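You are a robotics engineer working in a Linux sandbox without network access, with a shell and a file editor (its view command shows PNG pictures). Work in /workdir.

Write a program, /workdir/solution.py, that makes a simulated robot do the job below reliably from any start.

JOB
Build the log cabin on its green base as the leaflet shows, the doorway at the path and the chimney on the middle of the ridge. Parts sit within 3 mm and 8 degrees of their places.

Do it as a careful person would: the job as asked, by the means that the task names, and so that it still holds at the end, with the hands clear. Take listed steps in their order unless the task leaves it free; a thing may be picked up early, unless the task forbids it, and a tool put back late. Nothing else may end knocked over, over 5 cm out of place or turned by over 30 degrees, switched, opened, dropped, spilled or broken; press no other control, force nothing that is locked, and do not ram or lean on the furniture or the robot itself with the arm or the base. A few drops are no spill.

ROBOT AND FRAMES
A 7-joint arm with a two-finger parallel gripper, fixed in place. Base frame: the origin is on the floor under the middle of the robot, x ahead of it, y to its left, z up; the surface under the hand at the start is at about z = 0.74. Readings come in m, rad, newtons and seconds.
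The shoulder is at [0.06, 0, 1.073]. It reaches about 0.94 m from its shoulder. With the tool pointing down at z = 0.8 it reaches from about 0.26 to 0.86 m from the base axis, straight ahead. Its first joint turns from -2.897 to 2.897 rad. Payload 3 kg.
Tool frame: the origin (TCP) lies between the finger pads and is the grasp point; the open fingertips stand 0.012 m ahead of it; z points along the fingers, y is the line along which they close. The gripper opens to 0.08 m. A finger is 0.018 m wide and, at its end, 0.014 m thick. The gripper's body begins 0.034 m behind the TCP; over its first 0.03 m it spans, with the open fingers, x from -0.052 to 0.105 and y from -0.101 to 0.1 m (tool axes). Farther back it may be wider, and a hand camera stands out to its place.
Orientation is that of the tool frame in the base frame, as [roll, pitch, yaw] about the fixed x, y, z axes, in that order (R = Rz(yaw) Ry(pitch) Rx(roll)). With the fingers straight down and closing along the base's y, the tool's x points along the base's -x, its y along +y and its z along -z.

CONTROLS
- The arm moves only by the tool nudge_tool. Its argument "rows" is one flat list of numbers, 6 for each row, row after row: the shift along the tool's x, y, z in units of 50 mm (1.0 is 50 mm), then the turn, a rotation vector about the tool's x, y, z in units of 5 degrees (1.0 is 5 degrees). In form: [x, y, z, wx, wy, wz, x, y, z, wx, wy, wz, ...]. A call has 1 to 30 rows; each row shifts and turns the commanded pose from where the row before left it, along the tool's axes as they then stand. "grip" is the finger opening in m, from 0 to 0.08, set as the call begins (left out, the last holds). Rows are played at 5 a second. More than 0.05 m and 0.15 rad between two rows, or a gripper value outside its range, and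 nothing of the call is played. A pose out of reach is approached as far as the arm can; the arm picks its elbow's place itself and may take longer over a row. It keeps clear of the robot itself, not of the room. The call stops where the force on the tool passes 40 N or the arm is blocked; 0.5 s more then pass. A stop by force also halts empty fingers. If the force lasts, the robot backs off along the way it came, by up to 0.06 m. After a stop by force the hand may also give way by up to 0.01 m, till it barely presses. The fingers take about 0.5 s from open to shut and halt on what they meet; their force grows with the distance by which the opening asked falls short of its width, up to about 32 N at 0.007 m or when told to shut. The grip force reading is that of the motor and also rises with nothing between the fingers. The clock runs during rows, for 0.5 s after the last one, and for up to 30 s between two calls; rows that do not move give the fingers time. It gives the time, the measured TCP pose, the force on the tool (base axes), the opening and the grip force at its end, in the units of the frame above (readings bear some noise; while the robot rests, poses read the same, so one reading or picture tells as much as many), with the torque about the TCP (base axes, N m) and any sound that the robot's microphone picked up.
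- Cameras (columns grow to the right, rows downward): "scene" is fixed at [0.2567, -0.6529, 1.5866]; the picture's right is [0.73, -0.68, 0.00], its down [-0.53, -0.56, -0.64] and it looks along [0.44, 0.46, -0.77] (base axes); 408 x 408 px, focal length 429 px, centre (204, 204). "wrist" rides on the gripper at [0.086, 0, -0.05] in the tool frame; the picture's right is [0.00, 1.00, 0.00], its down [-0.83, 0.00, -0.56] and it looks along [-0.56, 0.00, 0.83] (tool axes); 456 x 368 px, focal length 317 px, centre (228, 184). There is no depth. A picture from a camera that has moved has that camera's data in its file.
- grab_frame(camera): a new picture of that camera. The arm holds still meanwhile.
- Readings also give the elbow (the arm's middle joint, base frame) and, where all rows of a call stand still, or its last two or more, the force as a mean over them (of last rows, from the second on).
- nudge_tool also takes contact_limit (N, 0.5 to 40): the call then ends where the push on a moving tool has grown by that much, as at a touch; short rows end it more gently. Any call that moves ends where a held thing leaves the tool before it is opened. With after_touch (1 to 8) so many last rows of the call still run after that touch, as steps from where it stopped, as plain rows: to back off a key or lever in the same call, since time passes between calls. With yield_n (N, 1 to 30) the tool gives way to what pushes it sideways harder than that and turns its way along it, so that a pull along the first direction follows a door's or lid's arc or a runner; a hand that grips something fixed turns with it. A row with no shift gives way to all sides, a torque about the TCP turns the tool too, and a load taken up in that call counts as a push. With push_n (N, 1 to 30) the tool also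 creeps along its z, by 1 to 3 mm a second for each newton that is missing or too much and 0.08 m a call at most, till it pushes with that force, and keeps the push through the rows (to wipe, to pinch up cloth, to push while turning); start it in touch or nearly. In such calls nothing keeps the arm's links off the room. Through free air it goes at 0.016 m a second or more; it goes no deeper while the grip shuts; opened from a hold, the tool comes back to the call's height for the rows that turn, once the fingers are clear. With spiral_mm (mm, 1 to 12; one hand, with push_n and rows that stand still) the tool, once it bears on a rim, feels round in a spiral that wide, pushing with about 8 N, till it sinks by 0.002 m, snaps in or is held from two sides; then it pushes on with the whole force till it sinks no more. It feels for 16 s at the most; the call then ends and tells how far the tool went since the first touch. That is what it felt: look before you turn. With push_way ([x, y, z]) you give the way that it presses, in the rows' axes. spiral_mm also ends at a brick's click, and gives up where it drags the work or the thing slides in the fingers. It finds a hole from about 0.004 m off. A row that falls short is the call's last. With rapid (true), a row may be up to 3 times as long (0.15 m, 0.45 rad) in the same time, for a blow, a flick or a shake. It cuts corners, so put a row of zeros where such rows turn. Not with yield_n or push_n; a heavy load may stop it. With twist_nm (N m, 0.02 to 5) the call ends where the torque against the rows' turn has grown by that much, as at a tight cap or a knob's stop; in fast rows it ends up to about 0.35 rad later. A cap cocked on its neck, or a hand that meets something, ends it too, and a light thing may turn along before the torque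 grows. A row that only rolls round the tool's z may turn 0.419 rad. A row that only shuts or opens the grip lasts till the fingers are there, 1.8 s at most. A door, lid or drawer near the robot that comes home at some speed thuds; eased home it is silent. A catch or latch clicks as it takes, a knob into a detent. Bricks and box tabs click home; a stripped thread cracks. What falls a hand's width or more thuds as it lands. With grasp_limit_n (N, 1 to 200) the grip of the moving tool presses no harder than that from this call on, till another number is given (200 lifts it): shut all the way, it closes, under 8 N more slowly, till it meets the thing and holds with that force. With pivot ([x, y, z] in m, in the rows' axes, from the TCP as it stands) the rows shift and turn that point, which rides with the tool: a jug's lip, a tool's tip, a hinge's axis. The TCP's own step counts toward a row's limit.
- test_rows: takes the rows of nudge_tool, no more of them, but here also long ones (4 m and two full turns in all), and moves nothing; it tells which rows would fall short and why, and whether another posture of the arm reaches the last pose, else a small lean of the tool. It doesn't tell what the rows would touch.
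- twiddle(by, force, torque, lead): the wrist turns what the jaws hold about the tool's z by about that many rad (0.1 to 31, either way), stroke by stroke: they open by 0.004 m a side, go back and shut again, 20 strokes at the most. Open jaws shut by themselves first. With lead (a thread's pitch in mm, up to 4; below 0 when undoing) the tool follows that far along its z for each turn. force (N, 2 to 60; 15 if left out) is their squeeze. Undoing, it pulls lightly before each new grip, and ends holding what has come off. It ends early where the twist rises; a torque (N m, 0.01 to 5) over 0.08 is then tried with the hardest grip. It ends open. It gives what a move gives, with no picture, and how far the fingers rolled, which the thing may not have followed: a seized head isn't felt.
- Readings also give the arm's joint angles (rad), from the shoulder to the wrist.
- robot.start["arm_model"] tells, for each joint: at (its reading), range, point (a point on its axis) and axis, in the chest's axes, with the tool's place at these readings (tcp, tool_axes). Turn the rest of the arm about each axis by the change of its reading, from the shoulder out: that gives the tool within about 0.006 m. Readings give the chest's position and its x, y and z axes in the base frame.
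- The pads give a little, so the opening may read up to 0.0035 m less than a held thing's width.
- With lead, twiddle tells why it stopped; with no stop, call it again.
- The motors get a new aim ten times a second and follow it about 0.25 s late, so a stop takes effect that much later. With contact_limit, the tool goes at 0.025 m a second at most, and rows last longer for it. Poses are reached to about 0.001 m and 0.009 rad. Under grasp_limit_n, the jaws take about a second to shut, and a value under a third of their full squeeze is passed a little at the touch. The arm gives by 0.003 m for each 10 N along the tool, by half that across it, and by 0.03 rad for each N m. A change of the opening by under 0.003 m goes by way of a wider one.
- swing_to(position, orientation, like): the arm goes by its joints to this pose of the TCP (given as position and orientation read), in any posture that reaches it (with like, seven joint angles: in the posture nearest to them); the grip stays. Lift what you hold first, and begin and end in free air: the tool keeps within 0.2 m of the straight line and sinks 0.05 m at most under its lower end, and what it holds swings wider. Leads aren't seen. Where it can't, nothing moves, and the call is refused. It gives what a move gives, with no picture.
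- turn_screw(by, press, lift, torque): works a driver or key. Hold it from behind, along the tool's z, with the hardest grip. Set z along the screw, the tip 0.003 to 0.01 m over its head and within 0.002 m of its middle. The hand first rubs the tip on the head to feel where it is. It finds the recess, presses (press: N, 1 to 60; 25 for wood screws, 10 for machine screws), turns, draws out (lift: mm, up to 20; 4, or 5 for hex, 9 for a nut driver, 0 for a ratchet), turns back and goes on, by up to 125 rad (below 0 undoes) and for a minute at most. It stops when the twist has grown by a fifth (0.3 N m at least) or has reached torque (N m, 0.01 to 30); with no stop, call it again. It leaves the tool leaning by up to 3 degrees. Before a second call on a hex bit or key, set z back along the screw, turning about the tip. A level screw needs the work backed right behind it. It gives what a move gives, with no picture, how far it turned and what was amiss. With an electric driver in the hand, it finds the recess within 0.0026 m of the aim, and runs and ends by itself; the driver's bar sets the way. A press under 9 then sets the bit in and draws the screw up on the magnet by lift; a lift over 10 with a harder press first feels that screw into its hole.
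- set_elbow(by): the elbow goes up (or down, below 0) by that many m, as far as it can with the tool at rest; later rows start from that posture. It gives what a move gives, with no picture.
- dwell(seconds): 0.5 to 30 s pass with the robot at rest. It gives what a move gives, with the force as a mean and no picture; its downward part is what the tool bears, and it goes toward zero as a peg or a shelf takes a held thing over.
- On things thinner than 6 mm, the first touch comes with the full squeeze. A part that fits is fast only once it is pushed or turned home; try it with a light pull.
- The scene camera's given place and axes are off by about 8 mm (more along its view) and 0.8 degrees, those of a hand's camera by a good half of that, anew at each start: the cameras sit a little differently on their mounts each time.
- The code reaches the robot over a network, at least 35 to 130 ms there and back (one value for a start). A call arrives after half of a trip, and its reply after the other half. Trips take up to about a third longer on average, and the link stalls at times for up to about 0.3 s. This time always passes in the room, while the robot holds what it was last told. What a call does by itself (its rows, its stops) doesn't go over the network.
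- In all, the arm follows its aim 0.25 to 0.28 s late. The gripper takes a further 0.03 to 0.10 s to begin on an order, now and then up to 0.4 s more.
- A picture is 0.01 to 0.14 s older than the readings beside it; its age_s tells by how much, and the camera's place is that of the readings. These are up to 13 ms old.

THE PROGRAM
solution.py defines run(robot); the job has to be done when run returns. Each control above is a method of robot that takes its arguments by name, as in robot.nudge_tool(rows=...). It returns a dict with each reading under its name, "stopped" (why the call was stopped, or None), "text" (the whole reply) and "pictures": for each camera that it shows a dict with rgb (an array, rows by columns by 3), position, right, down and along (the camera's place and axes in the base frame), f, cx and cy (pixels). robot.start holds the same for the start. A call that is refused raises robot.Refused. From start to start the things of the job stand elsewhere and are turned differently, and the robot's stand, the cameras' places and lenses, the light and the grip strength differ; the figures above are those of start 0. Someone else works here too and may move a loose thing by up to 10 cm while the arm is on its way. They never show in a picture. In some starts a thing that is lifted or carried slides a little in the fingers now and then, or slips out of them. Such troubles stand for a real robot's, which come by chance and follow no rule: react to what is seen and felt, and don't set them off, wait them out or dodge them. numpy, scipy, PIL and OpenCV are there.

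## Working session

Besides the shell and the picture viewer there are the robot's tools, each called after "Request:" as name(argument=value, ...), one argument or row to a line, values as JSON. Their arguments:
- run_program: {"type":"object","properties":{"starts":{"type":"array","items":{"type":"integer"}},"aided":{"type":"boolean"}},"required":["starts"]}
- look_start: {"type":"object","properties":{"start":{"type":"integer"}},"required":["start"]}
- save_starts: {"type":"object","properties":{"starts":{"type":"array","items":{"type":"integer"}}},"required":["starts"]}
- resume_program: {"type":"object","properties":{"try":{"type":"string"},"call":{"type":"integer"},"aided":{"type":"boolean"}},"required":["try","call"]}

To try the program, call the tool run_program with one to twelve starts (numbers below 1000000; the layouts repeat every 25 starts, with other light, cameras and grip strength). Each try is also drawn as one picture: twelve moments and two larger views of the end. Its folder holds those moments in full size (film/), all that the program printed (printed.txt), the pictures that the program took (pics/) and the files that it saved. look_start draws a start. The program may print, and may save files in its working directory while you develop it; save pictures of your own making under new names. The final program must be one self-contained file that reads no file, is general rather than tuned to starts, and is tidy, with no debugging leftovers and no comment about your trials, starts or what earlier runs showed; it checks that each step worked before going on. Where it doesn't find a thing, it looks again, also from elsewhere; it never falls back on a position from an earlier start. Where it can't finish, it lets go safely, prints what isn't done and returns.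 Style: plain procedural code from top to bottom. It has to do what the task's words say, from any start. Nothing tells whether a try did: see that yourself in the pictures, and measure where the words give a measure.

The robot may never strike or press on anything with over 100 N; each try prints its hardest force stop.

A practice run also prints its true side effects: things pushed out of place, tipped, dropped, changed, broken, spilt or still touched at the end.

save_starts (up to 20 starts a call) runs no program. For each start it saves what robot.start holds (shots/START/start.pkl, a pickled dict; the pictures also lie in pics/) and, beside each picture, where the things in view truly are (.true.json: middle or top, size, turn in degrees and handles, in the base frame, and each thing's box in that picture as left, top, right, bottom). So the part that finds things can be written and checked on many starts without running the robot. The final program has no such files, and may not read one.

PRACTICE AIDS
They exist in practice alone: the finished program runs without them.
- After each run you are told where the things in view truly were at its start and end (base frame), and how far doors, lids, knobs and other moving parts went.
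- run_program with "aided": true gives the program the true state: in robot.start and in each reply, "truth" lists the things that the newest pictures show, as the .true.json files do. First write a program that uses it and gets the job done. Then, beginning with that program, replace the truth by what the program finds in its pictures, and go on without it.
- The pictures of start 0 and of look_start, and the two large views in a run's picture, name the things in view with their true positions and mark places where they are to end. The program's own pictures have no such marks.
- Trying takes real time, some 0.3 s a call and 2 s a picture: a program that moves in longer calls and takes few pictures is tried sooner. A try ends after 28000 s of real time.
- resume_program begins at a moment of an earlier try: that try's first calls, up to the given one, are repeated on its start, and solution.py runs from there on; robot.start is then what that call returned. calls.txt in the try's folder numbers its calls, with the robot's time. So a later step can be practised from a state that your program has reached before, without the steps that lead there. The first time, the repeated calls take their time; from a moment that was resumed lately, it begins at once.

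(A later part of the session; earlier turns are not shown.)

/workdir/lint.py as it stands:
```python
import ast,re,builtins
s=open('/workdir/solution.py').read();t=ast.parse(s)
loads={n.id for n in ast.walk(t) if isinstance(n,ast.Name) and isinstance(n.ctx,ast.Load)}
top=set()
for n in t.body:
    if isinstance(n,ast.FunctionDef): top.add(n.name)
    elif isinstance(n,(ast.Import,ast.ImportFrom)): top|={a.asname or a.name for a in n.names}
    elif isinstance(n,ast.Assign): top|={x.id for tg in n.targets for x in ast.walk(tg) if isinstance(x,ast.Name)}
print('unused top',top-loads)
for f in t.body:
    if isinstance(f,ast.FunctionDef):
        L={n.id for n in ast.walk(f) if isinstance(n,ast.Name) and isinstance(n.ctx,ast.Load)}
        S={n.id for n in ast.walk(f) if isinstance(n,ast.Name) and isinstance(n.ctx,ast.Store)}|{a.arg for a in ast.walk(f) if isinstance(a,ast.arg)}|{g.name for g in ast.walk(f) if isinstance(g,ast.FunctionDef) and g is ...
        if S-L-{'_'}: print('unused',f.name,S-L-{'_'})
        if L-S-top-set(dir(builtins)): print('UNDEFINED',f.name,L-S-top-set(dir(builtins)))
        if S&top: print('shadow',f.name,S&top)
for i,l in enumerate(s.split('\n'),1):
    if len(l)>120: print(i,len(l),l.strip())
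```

View /workdir/tmp/a.png

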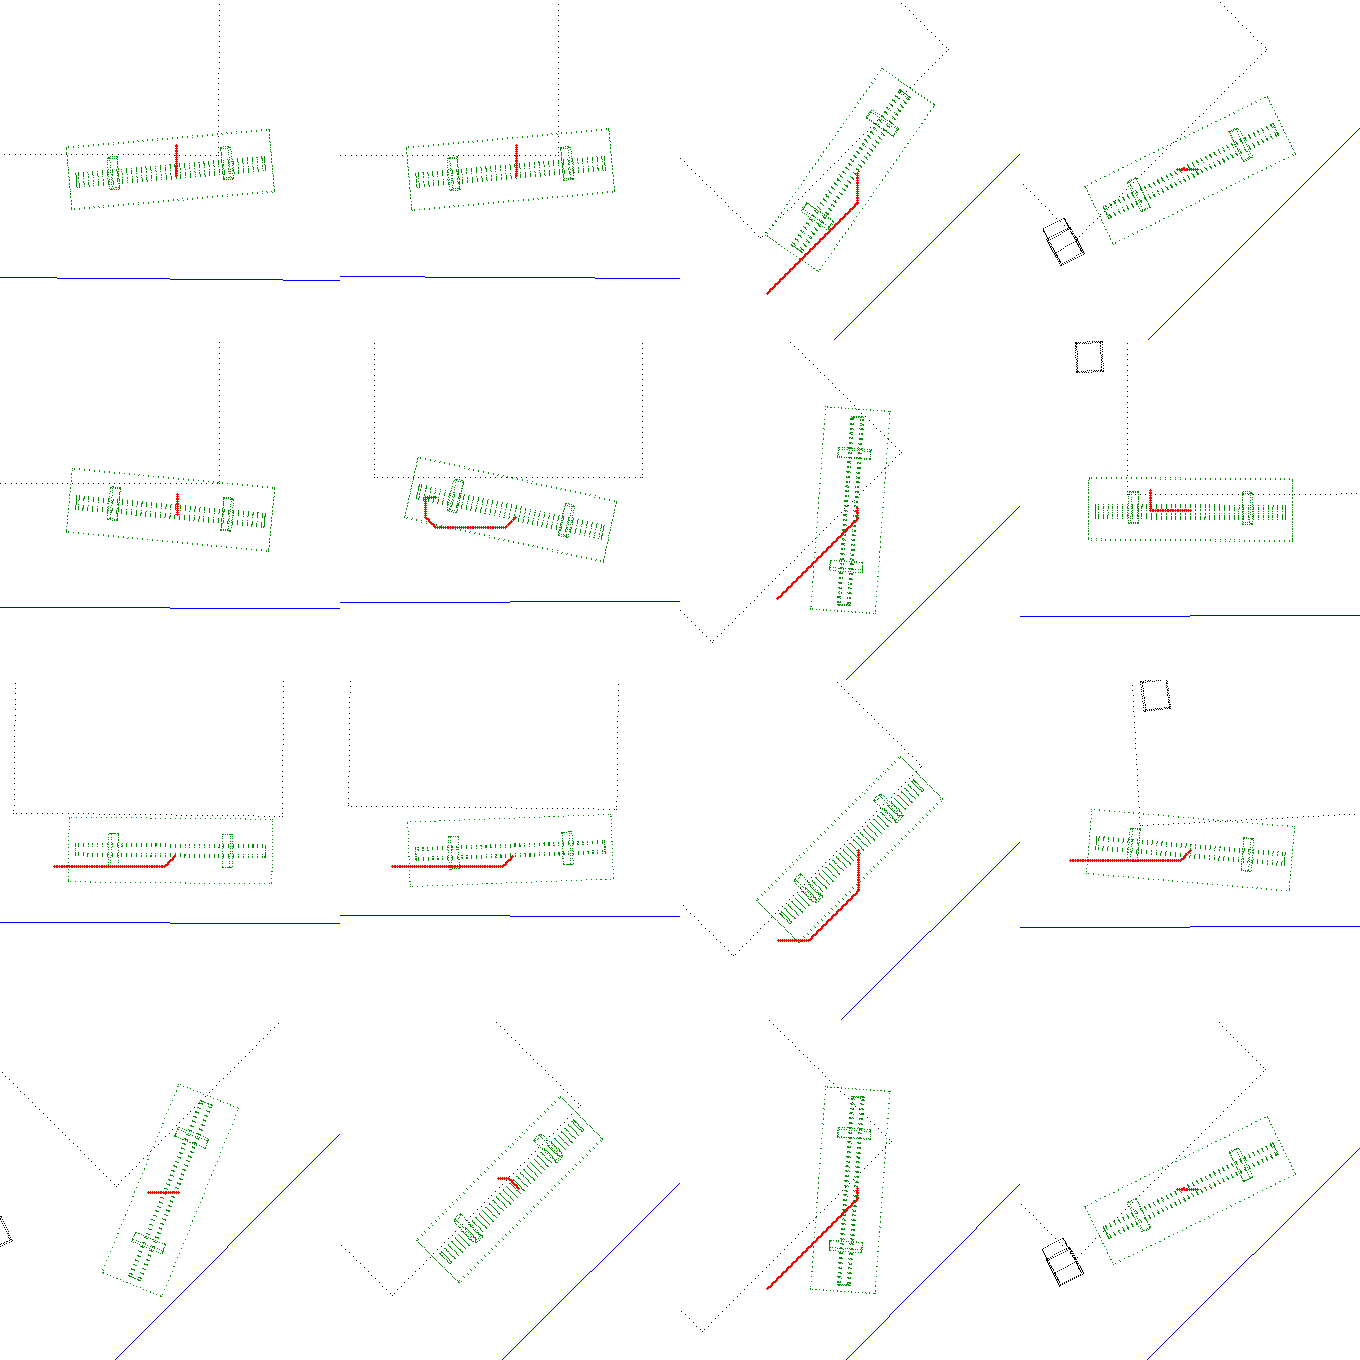

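Request:
run_program(
  starts=[329,354,334,341,327,336,349,332,337,347,335,346],
)

```text
start 329: the program ran to its end; ended at 1193 s after 656 calls; force stops 0; side effects: none; picture: runs/061_start329/film.png
truly, at the start (base frame, m): cabin base middle [0.62, -0.085, 0.757], turned -90.0 degrees; side wall log middle [0.436, 0.223, 0.755], turned -160.0 degrees; side wall log middle [0.553, 0.213, 0.759], turned -90.0 degrees; side wall log middle [0.598, 0.213, 0.759], turned -90.0 degrees; side wall log middle [0.643, 0.213, 0.759], turned -90.0 degrees; side wall log middle [0.688, 0.213, 0.759], turned -90.0 degrees; side wall log middle [0.733, 0.213, 0.759], turned -90.0 degrees; door log middle [0.473, 0.064, 0.755], turned -12.0 degrees; end wall log middle [0.49, -0.237, 0.759], turned 123.0 degrees; door log middle [0.605, 0.037, 0.759], turned -3.0 degrees; end wall log middle [0.552, -0.279, 0.759], turned -90.0 degrees; door log middle [0.704, 0.089, 0.759], turned 124.0 degrees; end wall log middle [0.599, -0.295, 0.759], turned 80.0 degrees; door log middle [0.772, 0.093, 0.75], turned 88.0 degrees; end wall log middle [0.642, -0.279, 0.759], turned -90.0 degrees; cabin gable middle [0.687, -0.279, 0.77], turned -90.0 degrees
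truly, at the end (base frame, m): cabin base middle [0.62, -0.085, 0.757], turned -90.0 degrees; side wall log middle [0.635, -0.045, 0.783], turned -180.0 degrees; side wall log middle [0.636, -0.045, 0.803], turned 180.0 degrees; side wall log middle [0.635, -0.125, 0.783], turned -180.0 degrees; side wall log middle [0.635, -0.045, 0.822], turned -180.0 degrees; side wall log middle [0.635, -0.125, 0.803], turned 180.0 degrees; door log middle [0.565, -0.125, 0.793], turned -90.0 degrees; end wall log middle [0.706, -0.085, 0.774], turned -90.0 degrees; door log middle [0.564, -0.046, 0.774], turned -90.0 degrees; end wall log middle [0.707, -0.085, 0.793], turned -90.0 degrees; door log middle [0.565, -0.045, 0.793], turned 90.0 degrees; end wall log middle [0.564, -0.085, 0.812], turned 90.0 degrees; end wall log middle [0.706, -0.085, 0.812], turned -90.0 degrees; cabin gable middle [0.707, -0.085, 0.843], turned -90.0 degrees; roof panel middle [0.635, -0.052, 0.853], turned 0.0 degrees; cabin gable middle [0.564, -0.085, 0.843], turned -90.0 degrees
The cabin is built.

start 354: the program ran to its end; ended at 991 s after 509 calls; force stops 0; side effects: none; picture: runs/061_start354/film.png
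truly, at the start (base frame, m): cabin base middle [0.62, -0.085, 0.757], turned -90.0 degrees; side wall log middle [0.437, 0.223, 0.755], turned -160.0 degrees; side wall log middle [0.553, 0.213, 0.759], turned -90.0 degrees; side wall log middle [0.598, 0.213, 0.759], turned -90.0 degrees; side wall log middle [0.643, 0.213, 0.759], turned -90.0 degrees; side wall log middle [0.688, 0.213, 0.759], turned -90.0 degrees; side wall log middle [0.733, 0.213, 0.759], turned -90.0 degrees; door log middle [0.473, 0.064, 0.755], turned -12.0 degrees; end wall log middle [0.49, -0.237, 0.759], turned 123.0 degrees; door log middle [0.605, 0.037, 0.759], turned -3.0 degrees; end wall log middle [0.552, -0.279, 0.759], turned -90.0 degrees; door log middle [0.704, 0.089, 0.759], turned 124.0 degrees; end wall log middle [0.599, -0.295, 0.759], turned 80.0 degrees; door log middle [0.772, 0.093, 0.75], turned 88.0 degrees; end wall log middle [0.642, -0.279, 0.759], turned -90.0 degrees; cabin gable middle [0.687, -0.279, 0.77], turned -90.0 degrees
truly, at the end (base frame, m): cabin base middle [0.62, -0.085, 0.757], turned -90.0 degrees; side wall log middle [0.635, -0.045, 0.803], turned -180.0 degrees; side wall log middle [0.635, -0.044, 0.822], turned 180.0 degrees; side wall log middle [0.635, -0.125, 0.803], turned -180.0 degrees; side wall log middle [0.635, -0.125, 0.783], turned 180.0 degrees; side wall log middle [0.635, -0.045, 0.783], turned 180.0 degrees; door log middle [0.564, -0.045, 0.793], turned -90.0 degrees; end wall log middle [0.706, -0.085, 0.774], turned -90.0 degrees; door log middle [0.564, -0.045, 0.774], turned -90.0 degrees; end wall log middle [0.706, -0.085, 0.793], turned -90.0 degrees; door log middle [0.564, -0.125, 0.793], turned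 90.0 degrees; end wall log middle [0.565, -0.085, 0.812], turned 90.0 degrees; end wall log middle [0.706, -0.085, 0.812], turned -90.0 degrees; cabin gable middle [0.706, -0.084, 0.843], turned -90.0 degrees; roof panel middle [0.636, -0.051, 0.853], turned 0.0 degrees; cabin gable middle [0.564, -0.084, 0.843], turned -90.0 degrees
The cabin is built.

start 334: the program ran to its end; ended at 1209 s after 618 calls; force stops 0; side effects: none; picture: runs/061_start334/film.png
truly, at the start (base frame, m): cabin base middle [0.665, -0.099, 0.757], turned -88.0 degrees; side wall log middle [0.548, 0.2, 0.759], turned -85.0 degrees; side wall log middle [0.593, 0.204, 0.759], turned -85.0 degrees; side wall log middle [0.638, 0.208, 0.759], turned -85.0 degrees; side wall log middle [0.682, 0.212, 0.759], turned -85.0 degrees; side wall log middle [0.727, 0.216, 0.759], turned -85.0 degrees; side wall log middle [0.772, 0.22, 0.759], turned -85.0 degrees; door log middle [0.462, 0.08, 0.75], turned -90.0 degrees; end wall log middle [0.475, -0.257, 0.75], turned -76.0 degrees; door log middle [0.614, 0.045, 0.759], turned 147.0 degrees; end wall log middle [0.607, -0.292, 0.759], turned -91.0 degrees; door log middle [0.704, 0.069, 0.759], turned -85.0 degrees; end wall log middle [0.652, -0.293, 0.759], turned -91.0 degrees; door log middle [0.766, 0.075, 0.759], turned -85.0 degrees; end wall log middle [0.697, -0.293, 0.759], turned -91.0 degrees; cabin gable middle [0.562, -0.475, 0.77], turned -94.0 degrees
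truly, at the end (base frame, m): cabin base middle [0.665, -0.099, 0.757], turned -88.0 degrees; side wall log middle [0.681, -0.138, 0.803], turned -178.0 degrees; side wall log middle [0.679, -0.058, 0.822], turned -178.0 degrees; side wall log middle [0.679, -0.059, 0.803], turned -178.0 degrees; side wall log middle [0.681, -0.138, 0.783], turned -178.0 degrees; side wall log middle [0.679, -0.058, 0.783], turned -178.0 degrees; side wall log middle [0.682, -0.138, 0.822], turned -178.0 degrees; door log middle [0.61, -0.14, 0.793], turned -88.0 degrees; end wall log middle [0.751, -0.096, 0.793], turned 92.0 degrees; door log middle [0.607, -0.06, 0.793], turned 92.0 degrees; end wall log middle [0.609, -0.101, 0.812], turned -88.0 degrees; door log middle [0.61, -0.14, 0.774], turned -88.0 degrees; end wall log middle [0.751, -0.096, 0.812], turned -88.0 degrees; door log middle [0.608, -0.06, 0.774], turned -88.0 degrees; end wall log middle [0.751, -0.096, 0.774], turned -88.0 degrees; cabin gable middle [0.61, -0.1, 0.843], turned 92.0 degrees
The cabin is built.

start 341: the program ran to its end; ended at 1159 s after 590 calls; force stops 0; side effects: none; picture: runs/061_start341/film.png
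truly, at the start (base frame, m): cabin base middle [0.692, 0.019, 0.757], turned -94.0 degrees; side wall log middle [0.496, 0.349, 0.756], turned 29.0 degrees; side wall log middle [0.603, 0.313, 0.759], turned -90.0 degrees; side wall log middle [0.648, 0.313, 0.759], turned -90.0 degrees; side wall log middle [0.693, 0.313, 0.759], turned -90.0 degrees; side wall log middle [0.738, 0.313, 0.759], turned -90.0 degrees; side wall log middle [0.837, 0.404, 0.747], turned -63.0 degrees; door log middle [0.588, 0.183, 0.759], turned -25.0 degrees; end wall log middle [0.491, -0.147, 0.75], turned -101.0 degrees; door log middle [0.639, 0.169, 0.759], turned -90.0 degrees; end wall log middle [0.589, -0.192, 0.759], turned 67.0 degrees; door log middle [0.747, 0.183, 0.759], turned -22.0 degrees; end wall log middle [0.647, -0.179, 0.759], turned -90.0 degrees; door log middle [0.803, 0.159, 0.759], turned 68.0 degrees; end wall log middle [0.692, -0.179, 0.759], turned -90.0 degrees; cabin gable middle [0.739, -0.166, 0.77], turned -86.0 degrees
truly, at the end (base frame, m): cabin base middle [0.692, 0.019, 0.757], turned -94.0 degrees; side wall log middle [0.704, -0.022, 0.803], turned -4.0 degrees; side wall log middle [0.704, -0.022, 0.822], turned 176.0 degrees; side wall log middle [0.71, 0.058, 0.803], turned 176.0 degrees; side wall log middle [0.704, -0.022, 0.783], turned 176.0 degrees; side wall log middle [0.71, 0.058, 0.783], turned 176.0 degrees; door log middle [0.633, -0.017, 0.793], turned -94.0 degrees; end wall log middle [0.636, 0.023, 0.812], turned -93.0 degrees; door log middle [0.638, 0.063, 0.774], turned -94.0 degrees; end wall log middle [0.777, 0.013, 0.774], turned 86.0 degrees; door log middle [0.633, -0.017, 0.774], turned -94.0 degrees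; end wall log middle [0.778, 0.013, 0.793], turned -94.0 degrees; door log middle [0.639, 0.063, 0.793], turned 86.0 degrees; end wall log middle [0.778, 0.013, 0.812], turned -93.0 degrees; cabin gable middle [0.777, 0.013, 0.843], turned -94.0 degrees; roof panel middle [0.708, 0.051, 0.853], turned -4.0 degrees
The cabin is built.

start 327: the program ran to its end; ended at 1107 s after 615 calls; force stops 0; side effects: none; picture: runs/061_start327/film.png
truly, at the start (base frame, m): cabin base middle [0.627, 0.016, 0.757], turned -88.0 degrees; side wall log middle [0.427, 0.357, 0.755], turned -176.0 degrees; side wall log middle [0.553, 0.315, 0.759], turned -93.0 degrees; side wall log middle [0.597, 0.313, 0.759], turned -93.0 degrees; side wall log middle [0.642, 0.311, 0.759], turned -93.0 degrees; side wall log middle [0.687, 0.308, 0.759], turned -93.0 degrees; side wall log middle [0.732, 0.306, 0.759], turned -93.0 degrees; door log middle [0.458, 0.142, 0.747], turned -59.0 degrees; end wall log middle [0.508, -0.179, 0.759], turned -90.0 degrees; door log middle [0.57, 0.156, 0.759], turned -120.0 degrees; end wall log middle [0.553, -0.179, 0.759], turned -90.0 degrees; door log middle [0.66, 0.141, 0.759], turned 16.0 degrees; end wall log middle [0.603, -0.157, 0.759], turned 102.0 degrees; door log middle [0.716, 0.178, 0.759], turned 122.0 degrees; end wall log middle [0.643, -0.179, 0.759], turned -90.0 degrees; cabin gable middle [0.789, -0.183, 0.759], turned -98.0 degrees
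truly, at the end (base frame, m): cabin base middle [0.627, 0.016, 0.757], turned -88.0 degrees; side wall log middle [0.643, -0.023, 0.803], turned -178.0 degrees; side wall log middle [0.64, 0.057, 0.822], turned -178.0 degrees; side wall log middle [0.643, -0.023, 0.822], turned -178.0 degrees; side wall log middle [0.644, -0.024, 0.783], turned -178.0 degrees; side wall log middle [0.641, 0.056, 0.783], turned -178.0 degrees; side wall log middle [0.64, 0.057, 0.803], turned -178.0 degrees; door log middle [0.57, 0.053, 0.793], turned -88.0 degrees; end wall log middle [0.713, 0.019, 0.793], turned -88.0 degrees; door log middle [0.572, -0.027, 0.793], turned 92.0 degrees; end wall log middle [0.713, 0.019, 0.774], turned -88.0 degrees; door log middle [0.573, -0.027, 0.774], turned -88.0 degrees; end wall log middle [0.571, 0.014, 0.812], turned 92.0 degrees; door log middle [0.569, 0.054, 0.774], turned 92.0 degrees; end wall log middle [0.713, 0.019, 0.812], turned -88.0 degrees; cabin gable middle [0.571, 0.015, 0.843], turned -88.0 degrees
The cabin is built.

start 336: the program ran to its end; ended at 1059 s after 545 calls; force stops 0; side effects: none; picture: runs/061_start336/film.png
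truly, at the start (base frame, m): cabin base middle [0.679, 0.018, 0.757], turned -86.0 degrees; side wall log middle [0.464, 0.289, 0.754], turned -155.0 degrees; side wall log middle [0.591, 0.316, 0.759], turned -86.0 degrees; side wall log middle [0.636, 0.319, 0.759], turned -86.0 degrees; side wall log middle [0.681, 0.322, 0.759], turned -86.0 degrees; side wall log middle [0.74, 0.338, 0.759], turned -72.0 degrees; side wall log middle [0.82, 0.323, 0.747], turned -88.0 degrees; door log middle [0.532, 0.217, 0.755], turned 159.0 degrees; end wall log middle [0.488, -0.21, 0.754], turned 161.0 degrees; door log middle [0.614, 0.181, 0.759], turned -47.0 degrees; end wall log middle [0.597, -0.195, 0.759], turned -87.0 degrees; door log middle [0.712, 0.163, 0.759], turned 18.0 degrees; end wall log middle [0.642, -0.193, 0.759], turned -87.0 degrees; door log middle [0.795, 0.192, 0.759], turned 61.0 degrees; end wall log middle [0.687, -0.191, 0.759], turned -87.0 degrees; cabin gable middle [0.38, -0.262, 0.762], turned 117.0 degrees
truly, at the end (base frame, m): cabin base middle [0.679, 0.018, 0.757], turned -86.0 degrees; side wall log middle [0.691, 0.06, 0.803], turned -176.0 degrees; side wall log middle [0.691, 0.059, 0.783], turned -176.0 degrees; side wall log middle [0.692, 0.06, 0.822], turned -176.0 degrees; door log middle [0.621, 0.055, 0.793], turned 94.0 degrees; end wall log middle [0.765, 0.024, 0.812], turned -86.0 degrees; door log middle [0.621, 0.055, 0.774], turned -86.0 degrees; end wall log middle [0.765, 0.024, 0.774], turned -87.0 degrees; end wall log middle [0.623, 0.016, 0.812], turned -86.0 degrees; end wall log middle [0.765, 0.024, 0.793], turned -87.0 degrees; cabin gable middle [0.765, 0.025, 0.843], turned -86.0 degrees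; roof panel middle [0.691, 0.053, 0.853], turned 4.0 degrees; cabin gable middle [0.623, 0.016, 0.843], turned -86.0 degrees; roof panel middle [0.695, -0.013, 0.853], turned -176.0 degrees; chimney middle [0.693, 0.019, 0.884], turned 94.0 degrees; wall log board middle [0.661, 0.283, 0.744], turned -86.0 degrees
The cabin is built.

start 349: the program ran to its end; ended at 893 s after 506 calls; force stops 0; side effects: none; picture: runs/061_start349/film.png
truly, at the start (base frame, m): cabin base middle [0.534, 0.485, 0.757], turned -45.0 degrees; side wall log middle [0.224, 0.594, 0.756], turned 149.0 degrees; side wall log middle [0.274, 0.655, 0.759], turned -46.0 degrees; side wall log middle [0.306, 0.686, 0.759], turned -46.0 degrees; side wall log middle [0.339, 0.717, 0.759], turned -46.0 degrees; side wall log middle [0.371, 0.749, 0.759], turned -46.0 degrees; side wall log middle [0.378, 0.818, 0.759], turned -47.0 degrees; door log middle [0.281, 0.443, 0.75], turned 126.0 degrees; end wall log middle [0.47, 0.236, 0.75], turned -55.0 degrees; door log middle [0.369, 0.533, 0.759], turned -121.0 degrees; end wall log middle [0.623, 0.3, 0.759], turned -45.0 degrees; door log middle [0.426, 0.625, 0.759], turned 162.0 degrees; end wall log middle [0.655, 0.332, 0.759], turned -45.0 degrees; door log middle [0.526, 0.628, 0.75], turned -136.0 degrees; end wall log middle [0.687, 0.363, 0.759], turned -45.0 degrees; cabin gable middle [0.719, 0.395, 0.77], turned -45.0 degrees
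truly, at the end (base frame, m): cabin base middle [0.534, 0.485, 0.757], turned -45.0 degrees; side wall log middle [0.573, 0.467, 0.783], turned 45.0 degrees; side wall log middle [0.516, 0.523, 0.783], turned -135.0 degrees; side wall log middle [0.573, 0.467, 0.803], turned -135.0 degrees; side wall log middle [0.516, 0.524, 0.803], turned -135.0 degrees; side wall log middle [0.573, 0.468, 0.822], turned -135.0 degrees; side wall log middle [0.516, 0.524, 0.822], turned -135.0 degrees; end wall log middle [0.595, 0.546, 0.774], turned -45.0 degrees; door log middle [0.466, 0.474, 0.774], turned 135.0 degrees; end wall log middle [0.495, 0.445, 0.812], turned -45.0 degrees; end wall log middle [0.595, 0.545, 0.793], turned -45.0 degrees; door log middle [0.466, 0.473, 0.793], turned -45.0 degrees; end wall log middle [0.594, 0.546, 0.812], turned -45.0 degrees; cabin gable middle [0.595, 0.546, 0.843], turned -45.0 degrees; roof panel middle [0.521, 0.519, 0.853], turned 45.0 degrees; cabin gable middle [0.495, 0.445, 0.843], turned -45.0 degrees
The cabin is built.

start 332: the program ran to its end; ended at 999 s after 516 calls; force stops 0; side effects: none; picture: runs/061_start332/film.png
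truly, at the start (base frame, m): cabin base middle [0.608, -0.09, 0.757], turned -86.0 degrees; side wall log middle [0.478, 0.237, 0.758], turned 118.0 degrees; side wall log middle [0.552, 0.218, 0.759], turned -91.0 degrees; side wall log middle [0.597, 0.217, 0.759], turned -91.0 degrees; side wall log middle [0.639, 0.248, 0.759], turned -97.0 degrees; side wall log middle [0.687, 0.216, 0.759], turned -91.0 degrees; side wall log middle [0.796, 0.257, 0.755], turned 45.0 degrees; door log middle [0.493, 0.102, 0.759], turned 31.0 degrees; end wall log middle [0.507, -0.279, 0.759], turned -90.0 degrees; door log middle [0.573, 0.058, 0.759], turned 144.0 degrees; end wall log middle [0.552, -0.279, 0.759], turned -90.0 degrees; door log middle [0.632, 0.086, 0.759], turned -101.0 degrees; end wall log middle [0.597, -0.279, 0.759], turned -90.0 degrees; door log middle [0.694, 0.058, 0.759], turned -91.0 degrees; end wall log middle [0.642, -0.279, 0.759], turned -90.0 degrees; cabin gable middle [0.416, -0.269, 0.762], turned 90.0 degrees
truly, at the end (base frame, m): cabin base middle [0.608, -0.09, 0.757], turned -86.0 degrees; side wall log middle [0.627, -0.129, 0.803], turned 4.0 degrees; side wall log middle [0.62, -0.049, 0.783], turned -176.0 degrees; side wall log middle [0.626, -0.128, 0.822], turned -176.0 degrees; side wall log middle [0.626, -0.129, 0.783], turned -176.0 degrees; side wall log middle [0.62, -0.049, 0.803], turned 4.0 degrees; door log middle [0.549, -0.054, 0.793], turned -86.0 degrees; end wall log middle [0.694, -0.084, 0.774], turned -86.0 degrees; door log middle [0.556, -0.134, 0.793], turned 94.0 degrees; end wall log middle [0.553, -0.093, 0.812], turned -86.0 degrees; door log middle [0.555, -0.133, 0.774], turned -86.0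 degrees; end wall log middle [0.694, -0.084, 0.812], turned -86.0 degrees; door log middle [0.55, -0.054, 0.774], turned -86.0 degrees; end wall log middle [0.694, -0.084, 0.793], turned -86.0 degrees; cabin gable middle [0.694, -0.083, 0.843], turned 94.0 degrees; roof panel middle [0.622, -0.055, 0.853], turned -176.0 degrees
The cabin is built.

start 337: the program ran to its end; ended at 954 s after 508 calls; force stops 0; side effects: none; picture: runs/061_start337/film.png
truly, at the start (base frame, m): cabin base middle [0.615, 0.417, 0.757], turned -49.0 degrees; side wall log middle [0.257, 0.524, 0.756], turned -169.0 degrees; side wall log middle [0.349, 0.577, 0.759], turned -44.0 degrees; side wall log middle [0.38, 0.61, 0.759], turned -44.0 degrees; side wall log middle [0.411, 0.643, 0.759], turned -44.0 degrees; side wall log middle [0.442, 0.675, 0.759], turned -44.0 degrees; side wall log middle [0.461, 0.722, 0.759], turned -45.0 degrees; door log middle [0.355, 0.305, 0.75], turned 79.0 degrees; end wall log middle [0.597, 0.147, 0.75], turned -44.0 degrees; door log middle [0.479, 0.504, 0.759], turned -44.0 degrees; end wall log middle [0.694, 0.229, 0.759], turned -45.0 degrees; door log middle [0.546, 0.54, 0.759], turned 5.0 degrees; end wall log middle [0.726, 0.261, 0.759], turned -45.0 degrees; door log middle [0.564, 0.594, 0.759], turned -44.0 degrees; end wall log middle [0.758, 0.292, 0.759], turned -45.0 degrees; cabin gable middle [0.789, 0.324, 0.77], turned -45.0 degrees
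truly, at the end (base frame, m): cabin base middle [0.615, 0.417, 0.757], turned -49.0 degrees; side wall log middle [0.652, 0.396, 0.803], turned 41.0 degrees; side wall log middle [0.6, 0.457, 0.803], turned -139.0 degrees; side wall log middle [0.6, 0.457, 0.783], turned -139.0 degrees; side wall log middle [0.652, 0.396, 0.783], turned -139.0 degrees; side wall log middle [0.652, 0.396, 0.822], turned -139.0 degrees; side wall log middle [0.6, 0.456, 0.822], turned -139.0 degrees; door log middle [0.599, 0.35, 0.793], turned -49.0 degrees; end wall log middle [0.68, 0.473, 0.774], turned -49.0 degrees; door log middle [0.599, 0.349, 0.774], turned -49.0 degrees; end wall log middle [0.679, 0.473, 0.793], turned -49.0 degrees; door log middle [0.546, 0.41, 0.774], turned -49.0 degrees; end wall log middle [0.572, 0.38, 0.812], turned -49.0 degrees; door log middle [0.546, 0.41, 0.793], turned -49.0 degrees; end wall log middle [0.68, 0.473, 0.812], turned -49.0 degrees; cabin gable middle [0.68, 0.473, 0.843], turned -49.0 degrees
The cabin is built.

start 347: the program ran to its end; ended at 853 s after 494 calls; force stops 0; side effects: none; picture: runs/061_start347/film.png
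truly, at the start (base frame, m): cabin base middle [0.692, -0.038, 0.757], turned -89.0 degrees; side wall log middle [0.386, 0.209, 0.75], turned 86.0 degrees; side wall log middle [0.604, 0.247, 0.759], turned -90.0 degrees; side wall log middle [0.649, 0.247, 0.759], turned -90.0 degrees; side wall log middle [0.694, 0.246, 0.759], turned -90.0 degrees; side wall log middle [0.739, 0.246, 0.759], turned -90.0 degrees; side wall log middle [0.784, 0.246, 0.759], turned -90.0 degrees; door log middle [0.539, 0.114, 0.759], turned -130.0 degrees; end wall log middle [0.51, -0.21, 0.756], turned 163.0 degrees; door log middle [0.624, 0.097, 0.759], turned 130.0 degrees; end wall log middle [0.602, -0.229, 0.759], turned -90.0 degrees; door log middle [0.718, 0.108, 0.759], turned 21.0 degrees; end wall log middle [0.647, -0.229, 0.759], turned -90.0 degrees; door log middle [0.781, 0.107, 0.759], turned 168.0 degrees; end wall log middle [0.692, -0.229, 0.759], turned -90.0 degrees; cabin gable middle [0.737, -0.229, 0.77], turned -90.0 degrees
truly, at the end (base frame, m): cabin base middle [0.692, -0.038, 0.757], turned -89.0 degrees; side wall log middle [0.709, -0.078, 0.822], turned 1.0 degrees; side wall log middle [0.706, 0.002, 0.803], turned -179.0 degrees; side wall log middle [0.708, -0.078, 0.803], turned -179.0 degrees; side wall log middle [0.709, -0.078, 0.783], turned -179.0 degrees; side wall log middle [0.706, 0.002, 0.783], turned -179.0 degrees; side wall log middle [0.707, 0.002, 0.822], turned -179.0 degrees; door log middle [0.635, 0.0, 0.774], turned 91.0 degrees; end wall log middle [0.778, -0.036, 0.793], turned -89.0 degrees; end wall log middle [0.637, -0.04, 0.812], turned -89.0 degrees; end wall log middle [0.778, -0.036, 0.774], turned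 -88.0 degrees; door log middle [0.635, 0.0, 0.793], turned 91.0 degrees; end wall log middle [0.779, -0.036, 0.812], turned -89.0 degrees; cabin gable middle [0.779, -0.036, 0.843], turned -89.0 degrees; roof panel middle [0.707, -0.004, 0.853], turned 1.0 degrees; cabin gable middle [0.636, -0.039, 0.843], turned 91.0 degrees
The cabin is built.

start 335: the program ran to its end; ended at 1031 s after 550 calls; force stops 0; side effects: none; picture: runs/061_start335/film.png
truly, at the start (base frame, m): cabin base middle [0.493, 0.52, 0.757], turned -40.0 degrees; side wall log middle [0.101, 0.573, 0.75], turned 18.0 degrees; side wall log middle [0.24, 0.683, 0.759], turned -45.0 degrees; side wall log middle [0.272, 0.715, 0.759], turned -45.0 degrees; side wall log middle [0.303, 0.746, 0.759], turned -45.0 degrees; side wall log middle [0.335, 0.778, 0.759], turned -45.0 degrees; side wall log middle [0.367, 0.81, 0.759], turned -45.0 degrees; door log middle [0.255, 0.5, 0.75], turned -19.0 degrees; end wall log middle [0.437, 0.26, 0.75], turned 112.0 degrees; door log middle [0.305, 0.574, 0.759], turned 89.0 degrees; end wall log middle [0.576, 0.357, 0.759], turned 143.0 degrees; door log middle [0.401, 0.641, 0.759], turned 31.0 degrees; end wall log middle [0.62, 0.367, 0.759], turned -45.0 degrees; door log middle [0.479, 0.707, 0.759], turned 172.0 degrees; end wall log middle [0.651, 0.399, 0.759], turned -45.0 degrees; cabin gable middle [0.683, 0.431, 0.77], turned -45.0 degrees
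truly, at the end (base frame, m): cabin base middle [0.493, 0.52, 0.757], turned -40.0 degrees; side wall log middle [0.472, 0.557, 0.783], turned -130.0 degrees; side wall log middle [0.533, 0.506, 0.783], turned -130.0 degrees; side wall log middle [0.534, 0.506, 0.803], turned -130.0 degrees; side wall log middle [0.472, 0.557, 0.803], turned -130.0 degrees; side wall log middle [0.533, 0.506, 0.822], turned -130.0 degrees; side wall log middle [0.471, 0.557, 0.822], turned -130.0 degrees; door log middle [0.426, 0.502, 0.774], turned -40.0 degrees; end wall log middle [0.548, 0.585, 0.774], turned 140.0 degrees; door log middle [0.488, 0.451, 0.793], turned -40.0 degrees; end wall log middle [0.457, 0.477, 0.812], turned 141.0 degrees; door log middle [0.488, 0.451, 0.774], turned -40.0 degrees; end wall log middle [0.548, 0.586, 0.812], turned -39.0 degrees; door log middle [0.427, 0.502, 0.793], turned 140.0 degrees; end wall log middle [0.548, 0.586, 0.793], turned -40.0 degrees; cabin gable middle [0.548, 0.587, 0.843], turned -40.0 degrees
The cabin is built.

start 346: the program ran to its end; ended at 897 s after 512 calls; force stops 0; side effects: none; picture: runs/061_start346/film.png
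truly, at the start (base frame, m): cabin base middle [0.684, 0.014, 0.757], turned -89.0 degrees; side wall log middle [0.486, 0.309, 0.755], turned 8.0 degrees; side wall log middle [0.603, 0.313, 0.759], turned -90.0 degrees; side wall log middle [0.648, 0.313, 0.759], turned -90.0 degrees; side wall log middle [0.693, 0.313, 0.759], turned -90.0 degrees; side wall log middle [0.738, 0.313, 0.759], turned -90.0 degrees; side wall log middle [0.804, 0.34, 0.759], turned -112.0 degrees; door log middle [0.547, 0.164, 0.759], turned -161.0 degrees; end wall log middle [0.519, -0.188, 0.756], turned 47.0 degrees; door log middle [0.621, 0.176, 0.759], turned -151.0 degrees; end wall log middle [0.602, -0.179, 0.759], turned -90.0 degrees; door log middle [0.701, 0.169, 0.759], turned -90.0 degrees; end wall log middle [0.647, -0.179, 0.759], turned -90.0 degrees; door log middle [0.772, 0.139, 0.756], turned 102.0 degrees; end wall log middle [0.692, -0.179, 0.759], turned -90.0 degrees; cabin gable middle [0.737, -0.179, 0.77], turned -90.0 degrees
truly, at the end (base frame, m): cabin base middle [0.684, 0.014, 0.757], turned -89.0 degrees; side wall log middle [0.698, 0.054, 0.783], turned -179.0 degrees; side wall log middle [0.698, 0.054, 0.803], turned -179.0 degrees; side wall log middle [0.698, 0.055, 0.822], turned -179.0 degrees; end wall log middle [0.628, 0.013, 0.812], turned 91.0 degrees; door log middle [0.627, 0.052, 0.774], turned 92.0 degrees; end wall log middle [0.77, 0.015, 0.774], turned -89.0 degrees; end wall log middle [0.77, 0.015, 0.793], turned -89.0 degrees; door log middle [0.627, 0.052, 0.793], turned -89.0 degrees; end wall log middle [0.77, 0.016, 0.812], turned -89.0 degrees; cabin gable middle [0.77, 0.016, 0.843], turned -89.0 degrees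; roof panel middle [0.699, 0.049, 0.853], turned 1.0 degrees; cabin gable middle [0.627, 0.014, 0.843], turned -89.0 degrees; roof panel middle [0.701, -0.018, 0.853], turned 1.0 degrees; chimney middle [0.699, 0.014, 0.884], turned 91.0 degrees; wall log board middle [0.67, 0.275, 0.744], turned -90.0 degrees
The cabin is built.
```

```bash
cd /workdir && cp -r src tmp/src_061 && grep -h 'BOARD\|^END' runs/061*/log.txt | cut -c1-200 | head -60; cat build.sh
```

```text
   BOARD [3.5 -4.2 0. 0. -0. -0.1]
   BOARD [-2.7 6.1 -0. -0. 0. -0.1]
   BOARD [-0.7 -4.2 -0. 0. -0. 0.1]
END 1107.3 side 0.21 [1.4 -2.5 -0.4] 0.2 | side 0.34 [-0.8 -2.8 -0.] 0.3 | gabl 0.71 [0.4 0.1 -0.3] 0.6 | gabl 0.69 [0.9 -0.4 -0.4] 0.6 | roof 0.74 [-0.1 0.6 0.1] 0.4 | roof 0.79 [1. 0.7 -0.2] 0.4 | c
END 1193.1 side 0.21 [0.1 -2.6 -0.3] 0.1 | side 0.31 [0.4 2.4 -0.6] 1.1 | gabl 0.64 [0.3 -0.3 0.7] 0.3 | gabl 0.57 [-0.1 -0.8 0.4] 0.3 | roof 0.73 [-0.3 -0.4 0.3] 0.7 | roof 0.76 [0.3 0.5 0.1] 0.5 | c
   BOARD [3.6 14.2 0. -0. -0. -0.]
END 998.4 side 0.24 [0.9 -3.1 -0.2] 1.9 | side 0.32 [-0.3 0.1 -0.1] 0.2 | gabl 0.69 [0.5 -0.8 -0.6] 0.7 | gabl 0.70 [0.8 -0.1 -0.5] 0.6 | roof 0.76 [0.7 0.6 0.2] 0.5 | roof 0.75 [0.5 0.7 -0.4] 0.2 | c
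   BOARD [-1.4 -1.2 0. -0. 0. -0.]
END 1209.3 side 0.37 [-0.5 -3. -0.2] 0.4 | side 0.20 [0.2 3. -0.3] 2.0 | gabl 0.81 [0.1 -1.1 -0.5] 0.5 | gabl 0.66 [0.3 -0.5 -0.4] 0.3 | roof 0.72 [0.6 0.3 -0.] 0.1 | roof 0.70 [0.8 0.3 -0.2] 0.3 | ch
END 1031.3 side 0.21 [-0.1 -2.3 -0.4] 0.2 | side 0.25 [-0.2 -0.5 0.5] 0.3 | gabl 0.69 [1. -0.6 0.1] 0.3 | gabl 0.63 [1. -0.1 -0.] 0.3 | roof 0.75 [0.6 0.7 0.8] 0.7 | roof 0.78 [0.7 1.2 -0.2] 0.1 | chi
END 1059.3 side 0.17 [2.4 -2. -0.2] 1.4 | side 0.39 [0.7 3.9 -0.9] 1.1 | gabl 0.71 [1. -1. -0.3] 0.3 | gabl 0.70 [0.8 -0.2 -0.3] 0.2 | roof 0.73 [-0.4 0.5 0.2] 0.1 | roof 0.75 [-0.1 0.9 -0.6] 0.2 | ch
   BOARD [-1.5 1.2 0. 0. -0. -0.2]
END 953.7 side 0.00 [-0. -0.3 0.] 0.1 | side 0.28 [-0. 3. -0.8] 0.7 | gabl 0.71 [-0.5 -0.3 -0.1] 0.3 | gabl 0.59 [-0.2 0.5 -0.4] 0.2 | roof 0.76 [0.4 -0.4 -0.1] 0.5 | roof 0.75 [1. -0.2 0.3] 0.3 | chi
   BOARD [2.1 1.2 0. 0. -0. -0.1]
   BOARD [-3.3 0.6 0. 0. 0. 0.3]
END 1159.2 side 0.22 [-0. -4. -0.1] 0.6 | side 0.21 [-2.5 3.1 0.7] 0.9 | gabl 0.55 [-0.6 0.7 0.9] 0.6 | gabl 0.60 [-0.3 0.5 0.5] 0.4 | roof 0.66 [-0.9 -1. -0.1] 0.5 | roof 0.66 [0. -0.1 0.4] 0.6 | chi
END 897.2 side 0.36 [0.7 2. -0.1] 0.7 | side 0.26 [-0.2 3.2 -0.2] 1.0 | gabl 0.74 [0.8 -0.3 0.4] 0.4 | gabl 0.64 [2.2 1. 0.5] 0.1 | roof 0.71 [0.5 0.8 1.] 0.4 | roof 0.72 [1.8 1.7 0.] 0.7 | chim 0.67 
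END 852.8 side 0.20 [2.8 -2.8 -0.3] 0.2 | side 0.23 [-0.6 1.9 -0.7] 2.5 | gabl 0.64 [0. -1.2 0.2] 0.4 | gabl 0.61 [0.6 -0.2 -0.1] 0.4 | roof 0.69 [0.5 0.1 0.1] 0.3 | roof 0.72 [0.5 0.6 0.] 0.7 | chim 
END 892.6 side 0.32 [0.1 -3.1 -0.6] 0.2 | side 0.21 [0.9 3.3 -0.8] 1.3 | gabl 0.70 [0.3 -0.7 -0.4] 0.4 | gabl 0.73 [-0.3 -0.5 -0.5] 0.3 | roof 0.74 [-0.4 0.1 -0.1] 0.5 | roof 0.74 [1.1 0.1 -0.2] 0.3 |
END 991.3 side 0.40 [0.5 -2.3 -0.8] 0.2 | side 0.28 [0.8 3.3 -0.7] 1.0 | gabl 0.61 [1.2 -0. 0.1] 0.5 | gabl 0.62 [1.4 -0. -0.2] 0.4 | roof 0.71 [0.8 0.9 0.6] 0.5 | roof 0.74 [0.2 1.2 -0.5] 0.5 | chim 
#!/bin/bash
# build.sh [extra files...]: joins src/[0-9]*.py (+ extras) into solution.py; without extras the log()/debug() lines are left out
cd /workdir; python3 - "$@" <<'P'
import sys,glob,re
fs=sorted(glob.glob('src/[0-9]*.py'))
code='\n\n\n'.join(open(f).read().strip('\n') for f in fs)+'\n'
clean=re.sub(r'(?m)^ +(log|debug)\(.*\n','',code)
open('core.py','w').write(clean)
open('solution.py','w').write(code+''.join('\n\n'+open(f).read() for f in sys.argv[1:]) if sys.argv[1:] else clean)
P
```

```bash
cd /workdir && ./build.sh && python3 lint.py; grep -n 'log(\|debug(\|open(\|imwrite\|pickle\|truth' solution.py | head -20; wc solution.py; python3 -c "import ast;ast.parse(open('solution.py').read())"
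```

```text
unused top {'run'}
UNDEFINED run {'refusal'}
525:    logs = cv2.GaussianBlur(np.log(rgb.astype(np.float32) + 4), (0, 0), 0.8)
575:    light = np.log(smooth.mean(2) + 15)
885:            light = np.log(view["smooth"].min(2) + 10)
 1996 12869 99499 solution.py
```

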